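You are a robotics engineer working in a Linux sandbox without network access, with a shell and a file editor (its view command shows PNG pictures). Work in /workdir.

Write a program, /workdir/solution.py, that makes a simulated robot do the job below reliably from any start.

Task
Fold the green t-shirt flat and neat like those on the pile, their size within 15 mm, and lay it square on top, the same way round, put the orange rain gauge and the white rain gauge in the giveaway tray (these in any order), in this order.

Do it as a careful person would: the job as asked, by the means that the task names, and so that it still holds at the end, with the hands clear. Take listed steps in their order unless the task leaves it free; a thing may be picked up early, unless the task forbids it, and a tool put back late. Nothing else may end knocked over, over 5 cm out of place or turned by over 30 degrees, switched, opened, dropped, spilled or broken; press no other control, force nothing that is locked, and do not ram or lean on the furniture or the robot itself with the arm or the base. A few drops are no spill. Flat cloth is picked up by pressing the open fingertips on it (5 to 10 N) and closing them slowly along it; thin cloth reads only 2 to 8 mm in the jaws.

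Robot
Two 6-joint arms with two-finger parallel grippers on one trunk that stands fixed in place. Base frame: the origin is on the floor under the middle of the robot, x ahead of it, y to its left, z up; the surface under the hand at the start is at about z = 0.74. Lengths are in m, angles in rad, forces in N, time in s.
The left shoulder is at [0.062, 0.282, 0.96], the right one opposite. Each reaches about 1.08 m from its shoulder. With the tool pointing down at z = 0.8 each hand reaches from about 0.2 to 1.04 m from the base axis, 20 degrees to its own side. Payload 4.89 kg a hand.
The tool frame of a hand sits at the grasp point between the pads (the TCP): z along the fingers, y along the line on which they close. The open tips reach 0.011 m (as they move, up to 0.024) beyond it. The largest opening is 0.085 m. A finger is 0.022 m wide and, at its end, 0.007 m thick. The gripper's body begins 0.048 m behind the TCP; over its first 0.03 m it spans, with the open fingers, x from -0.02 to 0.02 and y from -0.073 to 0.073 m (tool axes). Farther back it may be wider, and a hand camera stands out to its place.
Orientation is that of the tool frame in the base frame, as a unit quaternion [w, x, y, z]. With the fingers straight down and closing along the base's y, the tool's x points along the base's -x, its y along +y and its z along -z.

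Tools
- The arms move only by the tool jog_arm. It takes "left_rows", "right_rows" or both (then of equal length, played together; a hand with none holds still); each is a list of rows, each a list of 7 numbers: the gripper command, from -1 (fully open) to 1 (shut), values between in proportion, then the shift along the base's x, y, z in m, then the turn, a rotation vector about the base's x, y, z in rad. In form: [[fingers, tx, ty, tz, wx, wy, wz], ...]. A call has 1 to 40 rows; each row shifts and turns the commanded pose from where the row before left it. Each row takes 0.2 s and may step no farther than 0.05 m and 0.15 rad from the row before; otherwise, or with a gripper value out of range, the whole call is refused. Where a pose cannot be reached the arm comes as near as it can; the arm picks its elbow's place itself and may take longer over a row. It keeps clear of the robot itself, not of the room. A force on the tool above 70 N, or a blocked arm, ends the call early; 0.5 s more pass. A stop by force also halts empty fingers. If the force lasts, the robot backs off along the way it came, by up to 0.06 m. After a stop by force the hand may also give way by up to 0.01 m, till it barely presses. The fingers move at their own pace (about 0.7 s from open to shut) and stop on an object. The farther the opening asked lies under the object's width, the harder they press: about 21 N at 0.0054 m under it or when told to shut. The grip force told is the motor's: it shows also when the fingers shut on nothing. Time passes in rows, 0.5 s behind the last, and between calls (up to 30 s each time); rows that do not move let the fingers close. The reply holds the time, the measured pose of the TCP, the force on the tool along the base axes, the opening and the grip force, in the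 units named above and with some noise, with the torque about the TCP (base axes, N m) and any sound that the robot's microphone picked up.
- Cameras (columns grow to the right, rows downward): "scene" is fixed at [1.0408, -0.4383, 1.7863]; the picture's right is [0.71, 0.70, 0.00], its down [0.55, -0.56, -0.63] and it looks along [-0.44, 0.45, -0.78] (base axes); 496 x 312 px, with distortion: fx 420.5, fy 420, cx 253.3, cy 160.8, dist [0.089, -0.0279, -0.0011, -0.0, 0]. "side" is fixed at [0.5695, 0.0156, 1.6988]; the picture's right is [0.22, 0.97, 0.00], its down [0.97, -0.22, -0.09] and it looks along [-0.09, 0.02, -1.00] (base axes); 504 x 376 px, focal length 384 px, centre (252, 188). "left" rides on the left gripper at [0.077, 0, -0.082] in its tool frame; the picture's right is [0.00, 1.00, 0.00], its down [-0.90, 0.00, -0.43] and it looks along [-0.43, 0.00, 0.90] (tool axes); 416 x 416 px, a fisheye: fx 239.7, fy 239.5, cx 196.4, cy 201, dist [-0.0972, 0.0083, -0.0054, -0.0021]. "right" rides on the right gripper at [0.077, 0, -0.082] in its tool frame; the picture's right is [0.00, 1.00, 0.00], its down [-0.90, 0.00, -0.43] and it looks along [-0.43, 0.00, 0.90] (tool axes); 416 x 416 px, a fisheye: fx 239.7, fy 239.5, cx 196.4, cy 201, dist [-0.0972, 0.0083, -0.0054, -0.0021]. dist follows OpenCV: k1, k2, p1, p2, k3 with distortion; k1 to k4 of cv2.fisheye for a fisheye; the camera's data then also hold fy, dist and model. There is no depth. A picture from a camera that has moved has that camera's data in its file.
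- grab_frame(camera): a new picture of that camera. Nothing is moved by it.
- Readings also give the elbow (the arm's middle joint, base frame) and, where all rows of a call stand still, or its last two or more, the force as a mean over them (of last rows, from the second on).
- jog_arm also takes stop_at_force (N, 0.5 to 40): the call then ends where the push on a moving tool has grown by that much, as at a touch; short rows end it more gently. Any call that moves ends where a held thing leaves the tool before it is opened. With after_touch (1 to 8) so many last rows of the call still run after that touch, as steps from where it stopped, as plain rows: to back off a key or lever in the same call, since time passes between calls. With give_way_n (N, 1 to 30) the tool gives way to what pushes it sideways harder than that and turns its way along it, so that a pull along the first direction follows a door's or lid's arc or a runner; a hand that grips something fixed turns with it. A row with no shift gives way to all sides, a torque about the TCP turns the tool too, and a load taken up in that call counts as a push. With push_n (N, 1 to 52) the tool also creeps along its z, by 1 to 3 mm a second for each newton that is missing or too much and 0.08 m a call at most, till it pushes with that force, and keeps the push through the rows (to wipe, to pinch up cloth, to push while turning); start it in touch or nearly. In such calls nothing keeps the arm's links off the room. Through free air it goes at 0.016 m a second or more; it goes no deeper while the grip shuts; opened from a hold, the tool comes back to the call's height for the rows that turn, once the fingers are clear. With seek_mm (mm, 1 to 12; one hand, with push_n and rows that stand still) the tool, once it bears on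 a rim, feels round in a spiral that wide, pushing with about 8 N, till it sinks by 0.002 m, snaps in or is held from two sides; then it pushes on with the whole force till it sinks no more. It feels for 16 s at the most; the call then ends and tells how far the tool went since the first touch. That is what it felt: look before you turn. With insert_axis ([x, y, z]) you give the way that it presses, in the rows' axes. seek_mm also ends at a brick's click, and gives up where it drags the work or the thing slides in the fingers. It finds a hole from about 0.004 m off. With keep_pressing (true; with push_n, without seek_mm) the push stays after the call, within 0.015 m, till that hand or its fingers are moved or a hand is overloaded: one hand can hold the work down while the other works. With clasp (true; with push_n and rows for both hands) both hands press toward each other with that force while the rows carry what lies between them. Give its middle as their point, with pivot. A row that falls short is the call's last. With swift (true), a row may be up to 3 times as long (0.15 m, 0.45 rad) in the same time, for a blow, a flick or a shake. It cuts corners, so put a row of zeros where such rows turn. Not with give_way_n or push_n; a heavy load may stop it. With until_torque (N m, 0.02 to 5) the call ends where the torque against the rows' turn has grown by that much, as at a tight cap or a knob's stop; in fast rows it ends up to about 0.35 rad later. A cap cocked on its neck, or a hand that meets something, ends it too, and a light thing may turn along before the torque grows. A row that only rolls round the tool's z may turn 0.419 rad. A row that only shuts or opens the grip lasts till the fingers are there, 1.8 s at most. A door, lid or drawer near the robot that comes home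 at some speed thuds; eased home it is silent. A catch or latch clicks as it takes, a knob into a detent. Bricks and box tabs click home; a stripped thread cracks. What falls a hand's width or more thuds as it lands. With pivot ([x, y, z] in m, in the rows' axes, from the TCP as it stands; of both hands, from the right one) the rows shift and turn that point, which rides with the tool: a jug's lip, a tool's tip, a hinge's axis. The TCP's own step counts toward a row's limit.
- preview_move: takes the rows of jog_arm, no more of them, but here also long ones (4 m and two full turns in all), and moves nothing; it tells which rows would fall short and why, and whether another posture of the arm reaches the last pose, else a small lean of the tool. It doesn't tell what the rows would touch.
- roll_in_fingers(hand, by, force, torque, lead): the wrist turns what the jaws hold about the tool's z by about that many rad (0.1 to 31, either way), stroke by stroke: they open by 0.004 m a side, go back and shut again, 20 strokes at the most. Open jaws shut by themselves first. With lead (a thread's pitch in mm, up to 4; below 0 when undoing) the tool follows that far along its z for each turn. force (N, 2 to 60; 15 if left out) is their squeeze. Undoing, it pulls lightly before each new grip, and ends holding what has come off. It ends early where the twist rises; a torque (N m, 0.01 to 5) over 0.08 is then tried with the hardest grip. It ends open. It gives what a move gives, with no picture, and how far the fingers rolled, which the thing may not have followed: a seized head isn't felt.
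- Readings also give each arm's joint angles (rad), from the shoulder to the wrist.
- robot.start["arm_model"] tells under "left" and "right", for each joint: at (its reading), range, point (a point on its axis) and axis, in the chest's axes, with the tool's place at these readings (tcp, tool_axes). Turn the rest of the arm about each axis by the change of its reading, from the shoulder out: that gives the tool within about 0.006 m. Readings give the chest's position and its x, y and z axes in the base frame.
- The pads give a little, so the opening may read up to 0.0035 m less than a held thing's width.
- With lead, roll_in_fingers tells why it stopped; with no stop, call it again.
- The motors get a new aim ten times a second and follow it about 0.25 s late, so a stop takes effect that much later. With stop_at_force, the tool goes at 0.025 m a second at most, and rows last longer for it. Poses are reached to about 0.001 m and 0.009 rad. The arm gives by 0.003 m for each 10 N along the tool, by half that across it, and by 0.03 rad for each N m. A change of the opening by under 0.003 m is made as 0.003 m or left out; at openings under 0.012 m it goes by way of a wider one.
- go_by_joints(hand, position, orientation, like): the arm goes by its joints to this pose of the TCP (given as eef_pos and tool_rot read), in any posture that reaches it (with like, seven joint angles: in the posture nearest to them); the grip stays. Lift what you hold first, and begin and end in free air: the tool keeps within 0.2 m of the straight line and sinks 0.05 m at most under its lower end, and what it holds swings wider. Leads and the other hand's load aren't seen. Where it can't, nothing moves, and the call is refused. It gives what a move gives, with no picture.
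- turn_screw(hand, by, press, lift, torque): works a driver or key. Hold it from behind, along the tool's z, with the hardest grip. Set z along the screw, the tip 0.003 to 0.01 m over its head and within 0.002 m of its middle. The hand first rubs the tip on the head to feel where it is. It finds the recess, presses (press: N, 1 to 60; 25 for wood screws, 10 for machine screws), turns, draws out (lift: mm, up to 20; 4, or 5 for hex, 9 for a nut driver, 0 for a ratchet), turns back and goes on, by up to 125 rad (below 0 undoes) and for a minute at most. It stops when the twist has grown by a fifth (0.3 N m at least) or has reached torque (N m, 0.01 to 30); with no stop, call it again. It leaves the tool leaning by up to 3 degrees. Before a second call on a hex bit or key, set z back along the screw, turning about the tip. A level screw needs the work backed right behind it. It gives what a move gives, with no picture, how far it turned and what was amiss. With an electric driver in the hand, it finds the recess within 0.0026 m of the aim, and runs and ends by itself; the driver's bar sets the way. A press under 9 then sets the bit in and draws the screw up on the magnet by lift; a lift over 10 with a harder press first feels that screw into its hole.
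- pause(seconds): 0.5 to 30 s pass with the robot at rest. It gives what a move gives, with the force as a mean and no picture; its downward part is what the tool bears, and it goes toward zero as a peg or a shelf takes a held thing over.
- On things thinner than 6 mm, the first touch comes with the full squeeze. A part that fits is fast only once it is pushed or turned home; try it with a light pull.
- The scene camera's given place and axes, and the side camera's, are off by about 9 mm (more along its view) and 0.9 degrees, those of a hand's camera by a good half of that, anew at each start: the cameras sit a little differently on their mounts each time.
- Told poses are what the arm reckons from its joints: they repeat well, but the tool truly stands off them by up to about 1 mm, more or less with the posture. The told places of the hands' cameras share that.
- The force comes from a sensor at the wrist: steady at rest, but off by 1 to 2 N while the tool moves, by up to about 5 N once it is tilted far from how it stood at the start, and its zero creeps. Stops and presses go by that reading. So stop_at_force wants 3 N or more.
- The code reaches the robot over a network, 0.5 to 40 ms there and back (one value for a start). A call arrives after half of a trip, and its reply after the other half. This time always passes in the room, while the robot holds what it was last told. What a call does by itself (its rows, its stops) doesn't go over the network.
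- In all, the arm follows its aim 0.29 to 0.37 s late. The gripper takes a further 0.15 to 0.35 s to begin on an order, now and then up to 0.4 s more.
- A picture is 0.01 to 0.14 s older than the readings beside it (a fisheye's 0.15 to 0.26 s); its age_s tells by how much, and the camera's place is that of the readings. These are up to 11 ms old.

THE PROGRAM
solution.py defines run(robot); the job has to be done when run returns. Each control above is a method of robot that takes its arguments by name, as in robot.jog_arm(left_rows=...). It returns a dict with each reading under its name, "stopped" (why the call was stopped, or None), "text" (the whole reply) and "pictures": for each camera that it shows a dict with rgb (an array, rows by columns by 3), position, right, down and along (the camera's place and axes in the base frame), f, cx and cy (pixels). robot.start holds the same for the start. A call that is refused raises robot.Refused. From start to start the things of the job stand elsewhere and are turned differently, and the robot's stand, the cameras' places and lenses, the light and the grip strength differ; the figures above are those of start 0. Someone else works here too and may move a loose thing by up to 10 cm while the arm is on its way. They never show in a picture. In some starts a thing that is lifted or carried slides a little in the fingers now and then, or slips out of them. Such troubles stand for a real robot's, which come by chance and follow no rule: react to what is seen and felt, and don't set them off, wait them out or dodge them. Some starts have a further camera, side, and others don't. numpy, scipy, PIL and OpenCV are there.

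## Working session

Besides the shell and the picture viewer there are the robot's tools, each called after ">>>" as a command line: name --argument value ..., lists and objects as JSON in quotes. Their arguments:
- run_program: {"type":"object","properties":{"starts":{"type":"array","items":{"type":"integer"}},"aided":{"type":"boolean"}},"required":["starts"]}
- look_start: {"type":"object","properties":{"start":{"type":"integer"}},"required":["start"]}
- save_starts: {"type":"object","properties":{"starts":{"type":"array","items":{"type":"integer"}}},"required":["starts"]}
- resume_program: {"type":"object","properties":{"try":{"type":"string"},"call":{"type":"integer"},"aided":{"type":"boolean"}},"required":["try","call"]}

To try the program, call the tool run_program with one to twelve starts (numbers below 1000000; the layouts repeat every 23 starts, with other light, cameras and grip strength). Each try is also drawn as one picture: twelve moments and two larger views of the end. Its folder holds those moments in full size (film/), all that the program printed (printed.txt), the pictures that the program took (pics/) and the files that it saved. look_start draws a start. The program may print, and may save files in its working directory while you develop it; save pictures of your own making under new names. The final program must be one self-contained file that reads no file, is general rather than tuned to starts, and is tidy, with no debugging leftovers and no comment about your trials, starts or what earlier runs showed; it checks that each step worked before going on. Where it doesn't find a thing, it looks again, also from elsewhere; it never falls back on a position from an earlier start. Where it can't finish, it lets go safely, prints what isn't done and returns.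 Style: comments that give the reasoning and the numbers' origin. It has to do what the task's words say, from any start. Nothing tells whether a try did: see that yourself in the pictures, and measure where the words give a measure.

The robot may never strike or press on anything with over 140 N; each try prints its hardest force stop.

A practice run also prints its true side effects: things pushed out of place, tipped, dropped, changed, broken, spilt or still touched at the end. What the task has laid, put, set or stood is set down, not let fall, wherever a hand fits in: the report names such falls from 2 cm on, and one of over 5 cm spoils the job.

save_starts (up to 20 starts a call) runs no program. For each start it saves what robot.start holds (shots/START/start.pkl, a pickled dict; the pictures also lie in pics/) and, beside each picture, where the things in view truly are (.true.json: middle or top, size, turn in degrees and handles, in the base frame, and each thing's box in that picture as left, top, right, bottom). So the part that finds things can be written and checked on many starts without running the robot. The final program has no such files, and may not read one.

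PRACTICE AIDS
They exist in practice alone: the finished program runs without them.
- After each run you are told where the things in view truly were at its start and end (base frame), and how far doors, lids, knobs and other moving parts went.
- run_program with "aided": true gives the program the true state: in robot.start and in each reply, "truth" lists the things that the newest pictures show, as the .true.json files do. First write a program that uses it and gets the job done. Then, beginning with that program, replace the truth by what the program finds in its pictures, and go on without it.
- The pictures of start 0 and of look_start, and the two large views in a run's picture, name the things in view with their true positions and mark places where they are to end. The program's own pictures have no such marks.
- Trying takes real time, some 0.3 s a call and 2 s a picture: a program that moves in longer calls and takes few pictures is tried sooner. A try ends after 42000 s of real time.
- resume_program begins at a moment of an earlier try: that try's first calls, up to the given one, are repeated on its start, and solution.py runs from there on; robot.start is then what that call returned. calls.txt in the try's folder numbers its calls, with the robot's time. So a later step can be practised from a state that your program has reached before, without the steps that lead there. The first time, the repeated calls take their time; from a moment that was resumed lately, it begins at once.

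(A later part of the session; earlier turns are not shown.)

```bash
cd /workdir; python -c "
import pickle
L=pickle.load(open('dev/layouts.pkl','rb'))
for k in (0,2,19):
    print(k)
    for t in L[k]: print('  ',{a:b for a,b in t.items() if a not in ('box','corners','own_corners')})
"; cat tmp/sub.py tmp/mont.py tmp/rows.py; ls runs/017_start9 runs/017_start9/film; cat old/hook.py
```

```text
0
   {'name': 'green t-shirt', 'centre': [0.683, -0.087, 0.766], 'top_z': 0.82, 'lies_open': 0.21, 'neck': [0.73, -0.057, 0.742]}
   {'name': 'orange rain gauge', 'centre': [0.677, 0.161, 0.788], 'size': [0.048, 0.048, 0.095], 'yaw': 152.0, 'tilt': 0, 'foot_top_z': [0.74, 0.835]}
   {'name': 'giveaway tray', 'top': [0.5, 0.247, 0.744], 'size': [0.148, 0.118], 'yaw': -96.0}
   {'name': 'white rain gauge', 'centre': [0.75, 0.267, 0.788], 'size': [0.048, 0.048, 0.095], 'yaw': 128.0, 'tilt': 0, 'foot_top_z': [0.74, 0.835]}
   {'name': 'giveaway tray', 'centre': [0.5, 0.247, 0.76], 'size': [0.16, 0.13, 0.04], 'yaw': -96.0, 'tilt': 0, 'foot_top_z': [0.74, 0.78]}
   {'name': 'folded green t-shirt', 'centre': [0.652, -0.527, 0.792], 'size': [0.215, 0.244, 0.021], 'yaw': -67.0, 'tilt': 0, 'foot_top_z': [0.781, 0.802]}
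   {'name': 'folded green t-shirt', 'centre': [0.655, -0.521, 0.771], 'size': [0.215, 0.244, 0.021], 'yaw': -66.0, 'tilt': 0, 'foot_top_z': [0.759, 0.783]}
   {'name': 'folded green t-shirt', 'centre': [0.653, -0.528, 0.75], 'size': [0.215, 0.244, 0.021], 'yaw': -69.0, 'tilt': 0, 'foot_top_z': [0.738, 0.762]}
   {'name': 'green t-shirt', 'centre': [0.683, -0.087, 0.766], 'top_z': 0.82, 'lies_open': 0.21, 'neck': [0.73, -0.057, 0.742]}
   {'name': 'orange rain gauge', 'centre': [0.677, 0.161, 0.788], 'size': [0.048, 0.048, 0.095], 'yaw': 152.0, 'tilt': 0, 'foot_top_z': [0.74, 0.835]}
   {'name': 'giveaway tray', 'top': [0.5, 0.247, 0.744], 'size': [0.148, 0.118], 'yaw': -96.0}
   {'name': 'white rain gauge', 'centre': [0.75, 0.267, 0.788], 'size': [0.048, 0.048, 0.095], 'yaw': 128.0, 'tilt': 0, 'foot_top_z': [0.74, 0.835]}
   {'name': 'giveaway tray', 'centre': [0.5, 0.247, 0.76], 'size': [0.16, 0.13, 0.04], 'yaw': -96.0, 'tilt': 0, 'foot_top_z': [0.74, 0.78]}
   {'name': 'folded green t-shirt', 'centre': [0.652, -0.527, 0.792], 'size': [0.215, 0.244, 0.021], 'yaw': -67.0, 'tilt': 0, 'foot_top_z': [0.781, 0.802]}
   {'name': 'folded green t-shirt', 'centre': [0.655, -0.521, 0.771], 'size': [0.215, 0.244, 0.021], 'yaw': -66.0, 'tilt': 0, 'foot_top_z': [0.759, 0.783]}
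   {'name': 'folded green t-shirt', 'centre': [0.653, -0.528, 0.75], 'size': [0.215, 0.244, 0.021], 'yaw': -69.0, 'tilt': 0, 'foot_top_z': [0.738, 0.762]}
   {'name': 'green t-shirt', 'centre': [0.683, -0.087, 0.766], 'top_z': 0.82, 'lies_open': 0.21, 'neck': [0.73, -0.057, 0.742]}
   {'name': 'orange rain gauge', 'centre': [0.677, 0.161, 0.788], 'size': [0.048, 0.048, 0.095], 'yaw': 152.0, 'tilt': 0, 'foot_top_z': [0.74, 0.835]}
   {'name': 'giveaway tray', 'top': [0.5, 0.247, 0.744], 'size': [0.148, 0.118], 'yaw': -96.0}
   {'name': 'white rain gauge', 'centre': [0.75, 0.267, 0.788], 'size': [0.048, 0.048, 0.095], 'yaw': 128.0, 'tilt': 0, 'foot_top_z': [0.74, 0.835]}
   {'name': 'giveaway tray', 'centre': [0.5, 0.247, 0.76], 'size': [0.16, 0.13, 0.04], 'yaw': -96.0, 'tilt': 0, 'foot_top_z': [0.74, 0.78]}
   {'name': 'green t-shirt', 'centre': [0.683, -0.087, 0.766], 'top_z': 0.82, 'lies_open': 0.21, 'neck': [0.73, -0.057, 0.742]}
   {'name': 'orange rain gauge', 'centre': [0.677, 0.161, 0.788], 'size': [0.048, 0.048, 0.095], 'yaw': 152.0, 'tilt': 0, 'foot_top_z': [0.74, 0.835]}
   {'name': 'giveaway tray', 'top': [0.5, 0.247, 0.744], 'size': [0.148, 0.118], 'yaw': -96.0}
   {'name': 'white rain gauge', 'centre': [0.75, 0.267, 0.788], 'size': [0.048, 0.048, 0.095], 'yaw': 128.0, 'tilt': 0, 'foot_top_z': [0.74, 0.835]}
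   {'name': 'green t-shirt', 'centre': [0.683, -0.087, 0.766], 'top_z': 0.82, 'lies_open': 0.21, 'neck': [0.73, -0.057, 0.742]}
   {'name': 'orange rain gauge', 'centre': [0.677, 0.161, 0.788], 'size': [0.048, 0.048, 0.095], 'yaw': 152.0, 'tilt': 0, 'foot_top_z': [0.74, 0.835]}
   {'name': 'giveaway tray', 'top': [0.5, 0.247, 0.744], 'size': [0.148, 0.118], 'yaw': -96.0}
   {'name': 'white rain gauge', 'centre': [0.75, 0.267, 0.788], 'size': [0.048, 0.048, 0.095], 'yaw': 128.0, 'tilt': 0, 'foot_top_z': [0.74, 0.835]}
   {'name': 'giveaway tray', 'centre': [0.5, 0.247, 0.76], 'size': [0.16, 0.13, 0.04], 'yaw': -96.0, 'tilt': 0, 'foot_top_z': [0.74, 0.78]}
   {'name': 'folded green t-shirt', 'centre': [0.652, -0.527, 0.792], 'size': [0.215, 0.244, 0.021], 'yaw': -67.0, 'tilt': 0, 'foot_top_z': [0.781, 0.802]}
   {'name': 'folded green t-shirt', 'centre': [0.655, -0.521, 0.771], 'size': [0.215, 0.244, 0.021], 'yaw': -66.0, 'tilt': 0, 'foot_top_z': [0.759, 0.783]}
   {'name': 'folded green t-shirt', 'centre': [0.653, -0.528, 0.75], 'size': [0.215, 0.244, 0.021], 'yaw': -69.0, 'tilt': 0, 'foot_top_z': [0.738, 0.762]}
   {'name': 'green t-shirt', 'centre': [0.683, -0.087, 0.766], 'top_z': 0.82, 'lies_open': 0.21, 'neck': [0.73, -0.057, 0.742]}
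   {'name': 'orange rain gauge', 'centre': [0.677, 0.161, 0.788], 'size': [0.048, 0.048, 0.095], 'yaw': 152.0, 'tilt': 0, 'foot_top_z': [0.74, 0.835]}
   {'name': 'giveaway tray', 'top': [0.5, 0.247, 0.744], 'size': [0.148, 0.118], 'yaw': -96.0}
   {'name': 'white rain gauge', 'centre': [0.75, 0.267, 0.788], 'size': [0.048, 0.048, 0.095], 'yaw': 128.0, 'tilt': 0, 'foot_top_z': [0.74, 0.835]}
   {'name': 'giveaway tray', 'centre': [0.5, 0.247, 0.76], 'size': [0.16, 0.13, 0.04], 'yaw': -96.0, 'tilt': 0, 'foot_top_z': [0.74, 0.78]}
   {'name': 'folded green t-shirt', 'centre': [0.652, -0.527, 0.792], 'size': [0.215, 0.244, 0.021], 'yaw': -67.0, 'tilt': 0, 'foot_top_z': [0.781, 0.802]}
   {'name': 'folded green t-shirt', 'centre': [0.655, -0.521, 0.771], 'size': [0.215, 0.244, 0.021], 'yaw': -66.0, 'tilt': 0, 'foot_top_z': [0.759, 0.783]}
   {'name': 'folded green t-shirt', 'centre': [0.653, -0.528, 0.75], 'size': [0.215, 0.244, 0.021], 'yaw': -69.0, 'tilt': 0, 'foot_top_z': [0.738, 0.762]}
   {'name': 'green t-shirt', 'centre': [0.683, -0.087, 0.766], 'top_z': 0.82, 'lies_open': 0.21, 'neck': [0.73, -0.057, 0.742]}
   {'name': 'orange rain gauge', 'centre': [0.677, 0.161, 0.788], 'size': [0.048, 0.048, 0.095], 'yaw': 152.0, 'tilt': 0, 'foot_top_z': [0.74, 0.835]}
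   {'name': 'giveaway tray', 'top': [0.5, 0.247, 0.744], 'size': [0.148, 0.118], 'yaw': -96.0}
   {'name': 'white rain gauge', 'centre': [0.75, 0.267, 0.788], 'size': [0.048, 0.048, 0.095], 'yaw': 128.0, 'tilt': 0, 'foot_top_z': [0.74, 0.835]}
   {'name': 'giveaway tray', 'centre': [0.5, 0.247, 0.76], 'size': [0.16, 0.13, 0.04], 'yaw': -96.0, 'tilt': 0, 'foot_top_z': [0.74, 0.78]}
   {'name': 'folded green t-shirt', 'centre': [0.652, -0.527, 0.792], 'size': [0.215, 0.244, 0.021], 'yaw': -67.0, 'tilt': 0, 'foot_top_z': [0.781, 0.802]}
   {'name': 'folded green t-shirt', 'centre': [0.655, -0.521, 0.771], 'size': [0.215, 0.244, 0.021], 'yaw': -66.0, 'tilt': 0, 'foot_top_z': [0.759, 0.783]}
   {'name': 'folded green t-shirt', 'centre': [0.653, -0.528, 0.75], 'size': [0.215, 0.244, 0.021], 'yaw': -69.0, 'tilt': 0, 'foot_top_z': [0.738, 0.762]}
   {'name': 'green t-shirt', 'centre': [0.683, -0.087, 0.766], 'top_z': 0.82, 'lies_open': 0.21, 'neck': [0.73, -0.057, 0.742]}
   {'name': 'orange rain gauge', 'centre': [0.677, 0.161, 0.788], 'size': [0.048, 0.048, 0.095], 'yaw': 152.0, 'tilt': 0, 'foot_top_z': [0.74, 0.835]}
   {'name': 'giveaway tray', 'top': [0.5, 0.247, 0.744], 'size': [0.148, 0.118], 'yaw': -96.0}
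   {'name': 'white rain gauge', 'centre': [0.75, 0.267, 0.788], 'size': [0.048, 0.048, 0.095], 'yaw': 128.0, 'tilt': 0, 'foot_top_z': [0.74, 0.835]}
   {'name': 'giveaway tray', 'centre': [0.5, 0.247, 0.76], 'size': [0.16, 0.13, 0.04], 'yaw': -96.0, 'tilt': 0, 'foot_top_z': [0.74, 0.78]}
   {'name': 'folded green t-shirt', 'centre': [0.652, -0.527, 0.792], 'size': [0.215, 0.244, 0.021], 'yaw': -67.0, 'tilt': 0, 'foot_top_z': [0.781, 0.802]}
   {'name': 'folded green t-shirt', 'centre': [0.655, -0.521, 0.771], 'size': [0.215, 0.244, 0.021], 'yaw': -66.0, 'tilt': 0, 'foot_top_z': [0.759, 0.783]}
   {'name': 'folded green t-shirt', 'centre': [0.653, -0.528, 0.75], 'size': [0.215, 0.244, 0.021], 'yaw': -69.0, 'tilt': 0, 'foot_top_z': [0.738, 0.762]}
   {'name': 'green t-shirt', 'centre': [0.683, -0.087, 0.766], 'top_z': 0.82, 'lies_open': 0.21, 'neck': [0.73, -0.057, 0.742]}
   {'name': 'orange rain gauge', 'centre': [0.677, 0.161, 0.788], 'size': [0.048, 0.048, 0.095], 'yaw': 152.0, 'tilt': 0, 'foot_top_z': [0.74, 0.835]}
   {'name': 'giveaway tray', 'top': [0.5, 0.247, 0.744], 'size': [0.148, 0.118], 'yaw': -96.0}
   {'name': 'white rain gauge', 'centre': [0.75, 0.267, 0.788], 'size': [0.048, 0.048, 0.095], 'yaw': 128.0, 'tilt': 0, 'foot_top_z': [0.74, 0.835]}
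   {'name': 'giveaway tray', 'centre': [0.5, 0.247, 0.76], 'size': [0.16, 0.13, 0.04], 'yaw': -96.0, 'tilt': 0, 'foot_top_z': [0.74, 0.78]}
   {'name': 'folded green t-shirt', 'centre': [0.652, -0.527, 0.792], 'size': [0.215, 0.244, 0.021], 'yaw': -67.0, 'tilt': 0, 'foot_top_z': [0.781, 0.802]}
   {'name': 'green t-shirt', 'centre': [0.683, -0.087, 0.766], 'top_z': 0.82, 'lies_open': 0.21, 'neck': [0.73, -0.057, 0.742]}
   {'name': 'orange rain gauge', 'centre': [0.677, 0.161, 0.788], 'size': [0.048, 0.048, 0.095], 'yaw': 152.0, 'tilt': 0, 'foot_top_z': [0.74, 0.835]}
   {'name': 'giveaway tray', 'top': [0.5, 0.247, 0.744], 'size': [0.148, 0.118], 'yaw': -96.0}
   {'name': 'white rain gauge', 'centre': [0.75, 0.267, 0.788], 'size': [0.048, 0.048, 0.095], 'yaw': 128.0, 'tilt': 0, 'foot_top_z': [0.74, 0.835]}
   {'name': 'giveaway tray', 'centre': [0.5, 0.247, 0.76], 'size': [0.16, 0.13, 0.04], 'yaw': -96.0, 'tilt': 0, 'foot_top_z': [0.74, 0.78]}
   {'name': 'folded green t-shirt', 'centre': [0.652, -0.527, 0.792], 'size': [0.215, 0.244, 0.021], 'yaw': -67.0, 'tilt': 0, 'foot_top_z': [0.781, 0.802]}
   {'name': 'green t-shirt', 'centre': [0.683, -0.087, 0.766], 'top_z': 0.82, 'lies_open': 0.21, 'neck': [0.73, -0.057, 0.742]}
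   {'name': 'orange rain gauge', 'centre': [0.677, 0.161, 0.788], 'size': [0.048, 0.048, 0.095], 'yaw': 152.0, 'tilt': 0, 'foot_top_z': [0.74, 0.835]}
   {'name': 'giveaway tray', 'top': [0.5, 0.247, 0.744], 'size': [0.148, 0.118], 'yaw': -96.0}
   {'name': 'white rain gauge', 'centre': [0.75, 0.267, 0.788], 'size': [0.048, 0.048, 0.095], 'yaw': 128.0, 'tilt': 0, 'foot_top_z': [0.74, 0.835]}
   {'name': 'giveaway tray', 'centre': [0.5, 0.247, 0.76], 'size': [0.16, 0.13, 0.04], 'yaw': -96.0, 'tilt': 0, 'foot_top_z': [0.74, 0.78]}
   {'name': 'folded green t-shirt', 'centre': [0.652, -0.527, 0.792], 'size': [0.215, 0.244, 0.021], 'yaw': -67.0, 'tilt': 0, 'foot_top_z': [0.781, 0.802]}
   {'name': 'green t-shirt', 'centre': [0.683, -0.087, 0.766], 'top_z': 0.82, 'lies_open': 0.21, 'neck': [0.73, -0.057, 0.742]}
   {'name': 'orange rain gauge', 'centre': [0.677, 0.161, 0.788], 'size': [0.048, 0.048, 0.095], 'yaw': 152.0, 'tilt': 0, 'foot_top_z': [0.74, 0.835]}
   {'name': 'giveaway tray', 'top': [0.5, 0.247, 0.744], 'size': [0.148, 0.118], 'yaw': -96.0}
   {'name': 'white rain gauge', 'centre': [0.75, 0.267, 0.788], 'size': [0.048, 0.048, 0.095], 'yaw': 128.0, 'tilt': 0, 'foot_top_z': [0.74, 0.835]}
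   {'name': 'giveaway tray', 'centre': [0.5, 0.247, 0.76], 'size': [0.16, 0.13, 0.04], 'yaw': -96.0, 'tilt': 0, 'foot_top_z': [0.74, 0.78]}
   {'name': 'folded green t-shirt', 'centre': [0.652, -0.527, 0.792], 'size': [0.215, 0.244, 0.021], 'yaw': -67.0, 'tilt': 0, 'foot_top_z': [0.781, 0.802]}
2
   {'name': 'green t-shirt', 'centre': [0.826, -0.377, 0.766], 'top_z': 0.82, 'lies_open': 0.2, 'neck': [0.849, -0.326, 0.742]}
   {'name': 'orange rain gauge', 'centre': [0.942, 0.064, 0.788], 'size': [0.048, 0.048, 0.095], 'yaw': -45.0, 'tilt': 0, 'foot_top_z': [0.74, 0.835]}
   {'name': 'giveaway tray', 'top': [0.768, 0.021, 0.744], 'size': [0.148, 0.118], 'yaw': -89.0}
   {'name': 'white rain gauge', 'centre': [0.899, -0.088, 0.788], 'size': [0.048, 0.048, 0.095], 'yaw': -13.0, 'tilt': 0, 'foot_top_z': [0.74, 0.835]}
   {'name': 'giveaway tray', 'centre': [0.768, 0.021, 0.76], 'size': [0.16, 0.13, 0.04], 'yaw': -89.0, 'tilt': 0, 'foot_top_z': [0.74, 0.78]}
   {'name': 'green t-shirt', 'centre': [0.826, -0.377, 0.766], 'top_z': 0.82, 'lies_open': 0.2, 'neck': [0.849, -0.326, 0.742]}
   {'name': 'orange rain gauge', 'centre': [0.942, 0.064, 0.788], 'size': [0.048, 0.048, 0.095], 'yaw': -45.0, 'tilt': 0, 'foot_top_z': [0.74, 0.835]}
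   {'name': 'giveaway tray', 'top': [0.768, 0.021, 0.744], 'size': [0.148, 0.118], 'yaw': -89.0}
   {'name': 'white rain gauge', 'centre': [0.899, -0.088, 0.788], 'size': [0.048, 0.048, 0.095], 'yaw': -13.0, 'tilt': 0, 'foot_top_z': [0.74, 0.835]}
   {'name': 'folded green t-shirt', 'centre': [0.861, -0.694, 0.792], 'size': [0.215, 0.244, 0.021], 'yaw': -117.0, 'tilt': 0, 'foot_top_z': [0.781, 0.802]}
   {'name': 'giveaway tray', 'centre': [0.768, 0.021, 0.76], 'size': [0.16, 0.13, 0.04], 'yaw': -89.0, 'tilt': 0, 'foot_top_z': [0.74, 0.78]}
   {'name': 'folded green t-shirt', 'centre': [0.867, -0.688, 0.771], 'size': [0.215, 0.244, 0.021], 'yaw': -116.0, 'tilt': 0, 'foot_top_z': [0.759, 0.783]}
   {'name': 'folded green t-shirt', 'centre': [0.86, -0.691, 0.75], 'size': [0.215, 0.244, 0.021], 'yaw': -119.0, 'tilt': 0, 'foot_top_z': [0.738, 0.762]}
   {'name': 'green t-shirt', 'centre': [0.826, -0.377, 0.766], 'top_z': 0.82, 'lies_open': 0.2, 'neck': [0.849, -0.326, 0.742]}
   {'name': 'orange rain gauge', 'centre': [0.942, 0.064, 0.788], 'size': [0.048, 0.048, 0.095], 'yaw': -45.0, 'tilt': 0, 'foot_top_z': [0.74, 0.835]}
   {'name': 'giveaway tray', 'top': [0.768, 0.021, 0.744], 'size': [0.148, 0.118], 'yaw': -89.0}
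   {'name': 'white rain gauge', 'centre': [0.899, -0.088, 0.788], 'size': [0.048, 0.048, 0.095], 'yaw': -13.0, 'tilt': 0, 'foot_top_z': [0.74, 0.835]}
   {'name': 'giveaway tray', 'centre': [0.768, 0.021, 0.76], 'size': [0.16, 0.13, 0.04], 'yaw': -89.0, 'tilt': 0, 'foot_top_z': [0.74, 0.78]}
   {'name': 'green t-shirt', 'centre': [0.826, -0.377, 0.766], 'top_z': 0.82, 'lies_open': 0.2, 'neck': [0.849, -0.326, 0.742]}
   {'name': 'orange rain gauge', 'centre': [0.942, 0.064, 0.788], 'size': [0.048, 0.048, 0.095], 'yaw': -45.0, 'tilt': 0, 'foot_top_z': [0.74, 0.835]}
   {'name': 'giveaway tray', 'top': [0.768, 0.021, 0.744], 'size': [0.148, 0.118], 'yaw': -89.0}
   {'name': 'white rain gauge', 'centre': [0.899, -0.088, 0.788], 'size': [0.048, 0.048, 0.095], 'yaw': -13.0, 'tilt': 0, 'foot_top_z': [0.74, 0.835]}
   {'name': 'green t-shirt', 'centre': [0.826, -0.377, 0.766], 'top_z': 0.82, 'lies_open': 0.2, 'neck': [0.849, -0.326, 0.742]}
   {'name': 'orange rain gauge', 'centre': [0.942, 0.064, 0.788], 'size': [0.048, 0.048, 0.095], 'yaw': -45.0, 'tilt': 0, 'foot_top_z': [0.74, 0.835]}
   {'name': 'giveaway tray', 'top': [0.768, 0.021, 0.744], 'size': [0.148, 0.118], 'yaw': -89.0}
   {'name': 'white rain gauge', 'centre': [0.899, -0.088, 0.788], 'size': [0.048, 0.048, 0.095], 'yaw': -13.0, 'tilt': 0, 'foot_top_z': [0.74, 0.835]}
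   {'name': 'giveaway tray', 'centre': [0.768, 0.021, 0.76], 'size': [0.16, 0.13, 0.04], 'yaw': -89.0, 'tilt': 0, 'foot_top_z': [0.74, 0.78]}
   {'name': 'green t-shirt', 'centre': [0.826, -0.377, 0.766], 'top_z': 0.82, 'lies_open': 0.2, 'neck': [0.849, -0.326, 0.742]}
< truncated lines 112-123 >
...yaw': -89.0}
   {'name': 'white rain gauge', 'centre': [0.899, -0.088, 0.788], 'size': [0.048, 0.048, 0.095], 'yaw': -13.0, 'tilt': 0, 'foot_top_z': [0.74, 0.835]}
   {'name': 'giveaway tray', 'centre': [0.768, 0.021, 0.76], 'size': [0.16, 0.13, 0.04], 'yaw': -89.0, 'tilt': 0, 'foot_top_z': [0.74, 0.78]}
   {'name': 'green t-shirt', 'centre': [0.826, -0.377, 0.766], 'top_z': 0.82, 'lies_open': 0.2, 'neck': [0.849, -0.326, 0.742]}
   {'name': 'orange rain gauge', 'centre': [0.942, 0.064, 0.788], 'size': [0.048, 0.048, 0.095], 'yaw': -45.0, 'tilt': 0, 'foot_top_z': [0.74, 0.835]}
   {'name': 'giveaway tray', 'top': [0.768, 0.021, 0.744], 'size': [0.148, 0.118], 'yaw': -89.0}
   {'name': 'white rain gauge', 'centre': [0.899, -0.088, 0.788], 'size': [0.048, 0.048, 0.095], 'yaw': -13.0, 'tilt': 0, 'foot_top_z': [0.74, 0.835]}
   {'name': 'giveaway tray', 'centre': [0.768, 0.021, 0.76], 'size': [0.16, 0.13, 0.04], 'yaw': -89.0, 'tilt': 0, 'foot_top_z': [0.74, 0.78]}
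   {'name': 'folded green t-shirt', 'centre': [0.861, -0.694, 0.792], 'size': [0.215, 0.244, 0.021], 'yaw': -117.0, 'tilt': 0, 'foot_top_z': [0.781, 0.802]}
   {'name': 'folded green t-shirt', 'centre': [0.867, -0.688, 0.771], 'size': [0.215, 0.244, 0.021], 'yaw': -116.0, 'tilt': 0, 'foot_top_z': [0.759, 0.783]}
   {'name': 'folded green t-shirt', 'centre': [0.86, -0.691, 0.75], 'size': [0.215, 0.244, 0.021], 'yaw': -119.0, 'tilt': 0, 'foot_top_z': [0.738, 0.762]}
   {'name': 'green t-shirt', 'centre': [0.826, -0.377, 0.766], 'top_z': 0.82, 'lies_open': 0.2, 'neck': [0.849, -0.326, 0.742]}
   {'name': 'orange rain gauge', 'centre': [0.942, 0.064, 0.788], 'size': [0.048, 0.048, 0.095], 'yaw': -45.0, 'tilt': 0, 'foot_top_z': [0.74, 0.835]}
   {'name': 'giveaway tray', 'top': [0.768, 0.021, 0.744], 'size': [0.148, 0.118], 'yaw': -89.0}
   {'name': 'white rain gauge', 'centre': [0.899, -0.088, 0.788], 'size': [0.048, 0.048, 0.095], 'yaw': -13.0, 'tilt': 0, 'foot_top_z': [0.74, 0.835]}
   {'name': 'giveaway tray', 'centre': [0.768, 0.021, 0.76], 'size': [0.16, 0.13, 0.04], 'yaw': -89.0, 'tilt': 0, 'foot_top_z': [0.74, 0.78]}
   {'name': 'folded green t-shirt', 'centre': [0.861, -0.694, 0.792], 'size': [0.215, 0.244, 0.021], 'yaw': -117.0, 'tilt': 0, 'foot_top_z': [0.781, 0.802]}
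   {'name': 'folded green t-shirt', 'centre': [0.867, -0.688, 0.771], 'size': [0.215, 0.244, 0.021], 'yaw': -116.0, 'tilt': 0, 'foot_top_z': [0.759, 0.783]}
   {'name': 'folded green t-shirt', 'centre': [0.86, -0.691, 0.75], 'size': [0.215, 0.244, 0.021], 'yaw': -119.0, 'tilt': 0, 'foot_top_z': [0.738, 0.762]}
   {'name': 'green t-shirt', 'centre': [0.826, -0.377, 0.766], 'top_z': 0.82, 'lies_open': 0.2, 'neck': [0.849, -0.326, 0.742]}
   {'name': 'orange rain gauge', 'centre': [0.942, 0.064, 0.788], 'size': [0.048, 0.048, 0.095], 'yaw': -45.0, 'tilt': 0, 'foot_top_z': [0.74, 0.835]}
   {'name': 'giveaway tray', 'top': [0.768, 0.021, 0.744], 'size': [0.148, 0.118], 'yaw': -89.0}
   {'name': 'white rain gauge', 'centre': [0.899, -0.088, 0.788], 'size': [0.048, 0.048, 0.095], 'yaw': -13.0, 'tilt': 0, 'foot_top_z': [0.74, 0.835]}
   {'name': 'giveaway tray', 'centre': [0.768, 0.021, 0.76], 'size': [0.16, 0.13, 0.04], 'yaw': -89.0, 'tilt': 0, 'foot_top_z': [0.74, 0.78]}
   {'name': 'folded green t-shirt', 'centre': [0.861, -0.694, 0.792], 'size': [0.215, 0.244, 0.021], 'yaw': -117.0, 'tilt': 0, 'foot_top_z': [0.781, 0.802]}
   {'name': 'folded green t-shirt', 'centre': [0.867, -0.688, 0.771], 'size': [0.215, 0.244, 0.021], 'yaw': -116.0, 'tilt': 0, 'foot_top_z': [0.759, 0.783]}
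   {'name': 'folded green t-shirt', 'centre': [0.86, -0.691, 0.75], 'size': [0.215, 0.244, 0.021], 'yaw': -119.0, 'tilt': 0, 'foot_top_z': [0.738, 0.762]}
   {'name': 'green t-shirt', 'centre': [0.826, -0.377, 0.766], 'top_z': 0.82, 'lies_open': 0.2, 'neck': [0.849, -0.326, 0.742]}
   {'name': 'orange rain gauge', 'centre': [0.942, 0.064, 0.788], 'size': [0.048, 0.048, 0.095], 'yaw': -45.0, 'tilt': 0, 'foot_top_z': [0.74, 0.835]}
   {'name': 'giveaway tray', 'top': [0.768, 0.021, 0.744], 'size': [0.148, 0.118], 'yaw': -89.0}
   {'name': 'white rain gauge', 'centre': [0.899, -0.088, 0.788], 'size': [0.048, 0.048, 0.095], 'yaw': -13.0, 'tilt': 0, 'foot_top_z': [0.74, 0.835]}
   {'name': 'giveaway tray', 'centre': [0.768, 0.021, 0.76], 'size': [0.16, 0.13, 0.04], 'yaw': -89.0, 'tilt': 0, 'foot_top_z': [0.74, 0.78]}
   {'name': 'folded green t-shirt', 'centre': [0.861, -0.694, 0.792], 'size': [0.215, 0.244, 0.021], 'yaw': -117.0, 'tilt': 0, 'foot_top_z': [0.781, 0.802]}
   {'name': 'folded green t-shirt', 'centre': [0.867, -0.688, 0.771], 'size': [0.215, 0.244, 0.021], 'yaw': -116.0, 'tilt': 0, 'foot_top_z': [0.759, 0.783]}
   {'name': 'folded green t-shirt', 'centre': [0.86, -0.691, 0.75], 'size': [0.215, 0.244, 0.021], 'yaw': -119.0, 'tilt': 0, 'foot_top_z': [0.738, 0.762]}
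19
   {'name': 'green t-shirt', 'centre': [0.951, -0.34, 0.766], 'top_z': 0.82, 'lies_open': 0.2, 'neck': [0.974, -0.289, 0.742]}
   {'name': 'orange rain gauge', 'centre': [0.792, 0.138, 0.788], 'size': [0.048, 0.048, 0.095], 'yaw': -138.0, 'tilt': 0, 'foot_top_z': [0.74, 0.835]}
   {'name': 'giveaway tray', 'top': [0.813, -0.059, 0.744], 'size': [0.148, 0.118], 'yaw': 168.0}
   {'name': 'white rain gauge', 'centre': [0.901, 0.107, 0.788], 'size': [0.048, 0.048, 0.095], 'yaw': -134.0, 'tilt': 0, 'foot_top_z': [0.74, 0.835]}
   {'name': 'giveaway tray', 'centre': [0.813, -0.059, 0.76], 'size': [0.16, 0.13, 0.04], 'yaw': 168.0, 'tilt': 0, 'foot_top_z': [0.74, 0.78]}
   {'name': 'green t-shirt', 'centre': [0.951, -0.34, 0.766], 'top_z': 0.82, 'lies_open': 0.2, 'neck': [0.974, -0.289, 0.742]}
   {'name': 'orange rain gauge', 'centre': [0.792, 0.138, 0.788], 'size': [0.048, 0.048, 0.095], 'yaw': -138.0, 'tilt': 0, 'foot_top_z': [0.74, 0.835]}
   {'name': 'giveaway tray', 'top': [0.813, -0.059, 0.744], 'size': [0.148, 0.118], 'yaw': 168.0}
   {'name': 'white rain gauge', 'centre': [0.901, 0.107, 0.788], 'size': [0.048, 0.048, 0.095], 'yaw': -134.0, 'tilt': 0, 'foot_top_z': [0.74, 0.835]}
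   {'name': 'folded green t-shirt', 'centre': [0.926, -0.691, 0.792], 'size': [0.215, 0.244, 0.021], 'yaw': -71.0, 'tilt': 0, 'foot_top_z': [0.781, 0.802]}
   {'name': 'folded green t-shirt', 'centre': [0.93, -0.683, 0.771], 'size': [0.215, 0.244, 0.021], 'yaw': -70.0, 'tilt': 0, 'foot_top_z': [0.759, 0.783]}
   {'name': 'green t-shirt', 'centre': [0.951, -0.34, 0.766], 'top_z': 0.82, 'lies_open': 0.2, 'neck': [0.974, -0.289, 0.742]}
   {'name': 'orange rain gauge', 'centre': [0.792, 0.138, 0.788], 'size': [0.048, 0.048, 0.095], 'yaw': -138.0, 'tilt': 0, 'foot_top_z': [0.74, 0.835]}
   {'name': 'giveaway tray', 'top': [0.813, -0.059, 0.744], 'size': [0.148, 0.118], 'yaw': 168.0}
   {'name': 'white rain gauge', 'centre': [0.901, 0.107, 0.788], 'size': [0.048, 0.048, 0.095], 'yaw': -134.0, 'tilt': 0, 'foot_top_z': [0.74, 0.835]}
   {'name': 'green t-shirt', 'centre': [0.951, -0.34, 0.766], 'top_z': 0.82, 'lies_open': 0.2, 'neck': [0.974, -0.289, 0.742]}
   {'name': 'orange rain gauge', 'centre': [0.792, 0.138, 0.788], 'size': [0.048, 0.048, 0.095], 'yaw': -138.0, 'tilt': 0, 'foot_top_z': [0.74, 0.835]}
   {'name': 'giveaway tray', 'top': [0.813, -0.059, 0.744], 'size': [0.148, 0.118], 'yaw': 168.0}
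   {'name': 'white rain gauge', 'centre': [0.901, 0.107, 0.788], 'size': [0.048, 0.048, 0.095], 'yaw': -134.0, 'tilt': 0, 'foot_top_z': [0.74, 0.835]}
   {'name': 'green t-shirt', 'centre': [0.951, -0.34, 0.766], 'top_z': 0.82, 'lies_open': 0.2, 'neck': [0.974, -0.289, 0.742]}
   {'name': 'orange rain gauge', 'centre': [0.792, 0.138, 0.788], 'size': [0.048, 0.048, 0.095], 'yaw': -138.0, 'tilt': 0, 'foot_top_z': [0.74, 0.835]}
   {'name': 'giveaway tray', 'top': [0.813, -0.059, 0.744], 'size': [0.148, 0.118], 'yaw': 168.0}
   {'name': 'white rain gauge', 'centre': [0.901, 0.107, 0.788], 'size': [0.048, 0.048, 0.095], 'yaw': -134.0, 'tilt': 0, 'foot_top_z': [0.74, 0.835]}
   {'name': 'giveaway tray', 'centre': [0.813, -0.059, 0.76], 'size': [0.16, 0.13, 0.04], 'yaw': 168.0, 'tilt': 0, 'foot_top_z': [0.74, 0.78]}
   {'name': 'green t-shirt', 'centre': [0.951, -0.34, 0.766], 'top_z': 0.82, 'lies_open': 0.2, 'neck': [0.974, -0.289, 0.742]}
   {'name': 'orange rain gauge', 'centre': [0.792, 0.138, 0.788], 'size': [0.048, 0.048, 0.095], 'yaw': -138.0, 'tilt': 0, 'foot_top_z': [0.74, 0.835]}
   {'name': 'giveaway tray', 'top': [0.813, -0.059, 0.744], 'size': [0.148, 0.118], 'yaw': 168.0}
   {'name': 'white rain gauge', 'centre': [0.901, 0.107, 0.788], 'size': [0.048, 0.048, 0.095], 'yaw': -134.0, 'tilt': 0, 'foot_top_z': [0.74, 0.835]}
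   {'name': 'giveaway tray', 'centre': [0.813, -0.059, 0.76], 'size': [0.16, 0.13, 0.04], 'yaw': 168.0, 'tilt': 0, 'foot_top_z': [0.74, 0.78]}
   {'name': 'green t-shirt', 'centre': [0.951, -0.34, 0.766], 'top_z': 0.82, 'lies_open': 0.2, 'neck': [0.974, -0.289, 0.742]}
   {'name': 'orange rain gauge', 'centre': [0.792, 0.138, 0.788], 'size': [0.048, 0.048, 0.095], 'yaw': -138.0, 'tilt': 0, 'foot_top_z': [0.74, 0.835]}
   {'name': 'giveaway tray', 'top': [0.813, -0.059, 0.744], 'size': [0.148, 0.118], 'yaw': 168.0}
   {'name': 'white rain gauge', 'centre': [0.901, 0.107, 0.788], 'size': [0.048, 0.048, 0.095], 'yaw': -134.0, 'tilt': 0, 'foot_top_z': [0.74, 0.835]}
   {'name': 'giveaway tray', 'centre': [0.813, -0.059, 0.76], 'size': [0.16, 0.13, 0.04], 'yaw': 168.0, 'tilt': 0, 'foot_top_z': [0.74, 0.78]}
   {'name': 'green t-shirt', 'centre': [0.951, -0.34, 0.766], 'top_z': 0.82, 'lies_open': 0.2, 'neck': [0.974, -0.289, 0.742]}
   {'name': 'orange rain gauge', 'centre': [0.792, 0.138, 0.788], 'size': [0.048, 0.048, 0.095], 'yaw': -138.0, 'tilt': 0, 'foot_top_z': [0.74, 0.835]}
   {'name': 'giveaway tray', 'top': [0.813, -0.059, 0.744], 'size': [0.148, 0.118], 'yaw': 168.0}
   {'name': 'white rain gauge', 'centre': [0.901, 0.107, 0.788], 'size': [0.048, 0.048, 0.095], 'yaw': -134.0, 'tilt': 0, 'foot_top_z': [0.74, 0.835]}
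   {'name': 'giveaway tray', 'centre': [0.813, -0.059, 0.76], 'size': [0.16, 0.13, 0.04], 'yaw': 168.0, 'tilt': 0, 'foot_top_z': [0.74, 0.78]}
def sub(f,*pairs):
    s=open(f).read()
    for a,b in pairs:
        assert s.count(a)==1,(f,a,s.count(a)); s=s.replace(a,b)
    open(f,'w').write(s)
import sys,cv2,numpy as np,glob,os
def mont(files,out,cols=3,S=620):
    ims=[]
    for f in files:
        im=cv2.imread(f) if isinstance(f,str) else f
        k=min(S/im.shape[1],S/im.shape[0]); im=cv2.resize(im,None,fx=k,fy=k,interpolation=cv2.INTER_CUBIC if k>1 else cv2.INTER_AREA)
        if isinstance(f,str): cv2.putText(im,os.path.basename(f)[:-4],(3,14),0,0.5,(0,0,255),1)
        ims.append(im)
    rows=[]
    for i in range(0,len(ims),cols):
        H=max(m.shape[0] for m in ims[i:i+cols]); r=np.zeros((H,S*cols,3),np.uint8)
        for j,m in enumerate(ims[i:i+cols]): r[:m.shape[0],j*S:j*S+m.shape[1]]=m[:,:S]
        rows.append(r)
    cv2.imwrite(out,np.vstack(rows))
if __name__=='__main__':
    mont(sys.argv[3:],'/workdir/tmp/m.png',int(sys.argv[1]),int(sys.argv[2]))
import sys,glob; sys.path.insert(0,'/workdir/tmp')
from mont import mont
import numpy as np
run,size,keys=sys.argv[1],int(sys.argv[2]),sys.argv[3].split(',')
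dirs=sorted(glob.glob(f'/workdir/runs/{run}_start*'),key=lambda d:int(d.split('start')[-1]))
if len(sys.argv)>4: dirs=[d for d in dirs if d.split('start')[-1] in sys.argv[4].split(',')]
F=[[x for x in sorted(glob.glob(d+'/v*.png')) if any(k in x.split('/')[-1] for k in keys)] for d in dirs]
n=max(map(len,F)); print([d.split('start')[-1] for d in dirs])
if n<=2: mont([x for f in F for x in f],'/workdir/tmp/m.png',max(1,1950//size),size)
else: mont([x for f in F for x in f+[np.zeros((10,size,3),'u1')]*(n-len(f))],'/workdir/tmp/m.png',n,size)
runs/017_start9:
c01_fold_shirt.pkl
c02_shake_out.pkl
c03_shake_out.pkl
c04_fold_shirt.pkl
c05_fold_shirt.pkl
c07_pile.pkl
c09_pile.pkl
c11_pile.pkl
c12_pile.pkl
c13_pile.pkl
c14_pile.pkl
c15_pile.pkl
c16_pile.pkl
calls.txt
film
film.png
log.txt
o06.pkl
o10.pkl
pics
printed.txt
solution.py
v01_fold_shirt.png
v02_shake_out.png
v03_shake_out.png
v04_fold_shirt.png
v05_fold_shirt.png
v06_oblique.png
v07_pile.png
v08_spy.png
v09_laid.png
v10_oblique.png
v11_laid.png
v12_laid.png
v13_laid.png
v14_laid.png
v15_laid.png
v16_laid.png

runs/017_start9/film:
00_0s.png
01_17s.png
02_33s.png
03_51s.png
04_66s.png
05_85s.png
06_101s.png
07_123s.png
08_137s.png
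09_156s.png
10_176s.png
11_201s.png
"""Development wrapper: saves what the program sees, with the truth drawn in."""
from rig import *
import cloth, traceback
from cloth import *
class Dev(Cloth):
    def shape(self,cam,z=TABLE+0.004):
        f=sys._getframe(1); tag=(f.f_back if f.f_code.co_name=='look' else f).f_code.co_name
        t=shirt(self.arms,tag); s=Cloth.shape(self,cam,z); save(tag,draw(s,t)); pickle.dump((cam,t),open('c%02d_%s.pkl'%(cnt[0],tag),'wb')); return s
    def spy(self):
        for c in('scene',):
            try: save('spy',self.arms.picture(c)['rgb'])
            except Exception: pass
        shirt(self.arms,'spy')
    def find_print(self,point,z):
        cam=self.picture(point+0.06,1.06); t=thing(self.arms.truth,'green t-shirt'); p=thing(self.arms.truth,'folded green t-shirt'); print('TRUTH',p and (p['centre'],p['yaw']),t)
        G=around(vec(point),0.19,0.001); v=G.view(cam,z)
        if t and z>0.8:
            c,u=self.pile; R=c+u*np.array([-.122-.1075j,.122-.1075j,.122+.1075j,-.122+.1075j])
            for q in R: cv2.circle(v,tuple(int(k) for k in G.pixel(vec(q))),2,(0,0,255),-1)
            for q,n in zip(t['own_corners']+[t['neck']],'ABDCN'): q=tuple(int(k) for k in G.pixel(q)); cv2.putText(v,n,q,0,0.4,(255,0,0),1); cv2.circle(v,q,2,(255,0,0),-1)
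            K=(cx(np.array(t['corners']))-c)/u; print('RESULT corners',np.round(K,3),'sides',np.round(np.abs(K-np.roll(K,1)),3),'own',np.round((cx(np.array(t['own_corners']+[t['neck']]))-c)/u,3),'top',t['top_z'])
        save('pile' if z<0.8 else 'laid',v); pickle.dump((cam,t,self.pile),open('c%02d_pile.pkl'%cnt[0],'wb'))
        m=drop_mark(cam,vec(point),z)
        if m is None: raise Setback('no print')
        return cx(m[0]),cx(m[1])
    def oblique(self,c=None,u=None,z=0.9,ks=(1,1j,-1j,-1)):
        if c is None: c,u=self.pile
        V=[]; K=[]
        for k in ks:
            n=u*k; p=pose(xyz(c-0.19*n,z),outward('right',vec(c))+wrap(np.angle(n)-outward('right',vec(c))),0.5*vec(n))
            if reachable('right',p):
                self.arms.move({'right':shifted(self.arms.pose('right'),dz=0.05)},{'right':shifted(p,dz=0.1)},{'right':p},STILL,speed=0.5,swift=True); K.append(self.arms.picture('right')); V.append(K[-1]['rgb'][::-1,::-1][130:330,50:380])
        if V: save('oblique',np.vstack(V)); pickle.dump((K,self.mount,c,u),open('o%02d.pkl'%cnt[0],'wb'))
        self.arms.move({'right':shifted(self.arms.pose('right'),dz=0.12)})
    def half_look(self,half): self.oblique(half[0]+0.12*half[1],half[1],0.85,(1j,))
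```

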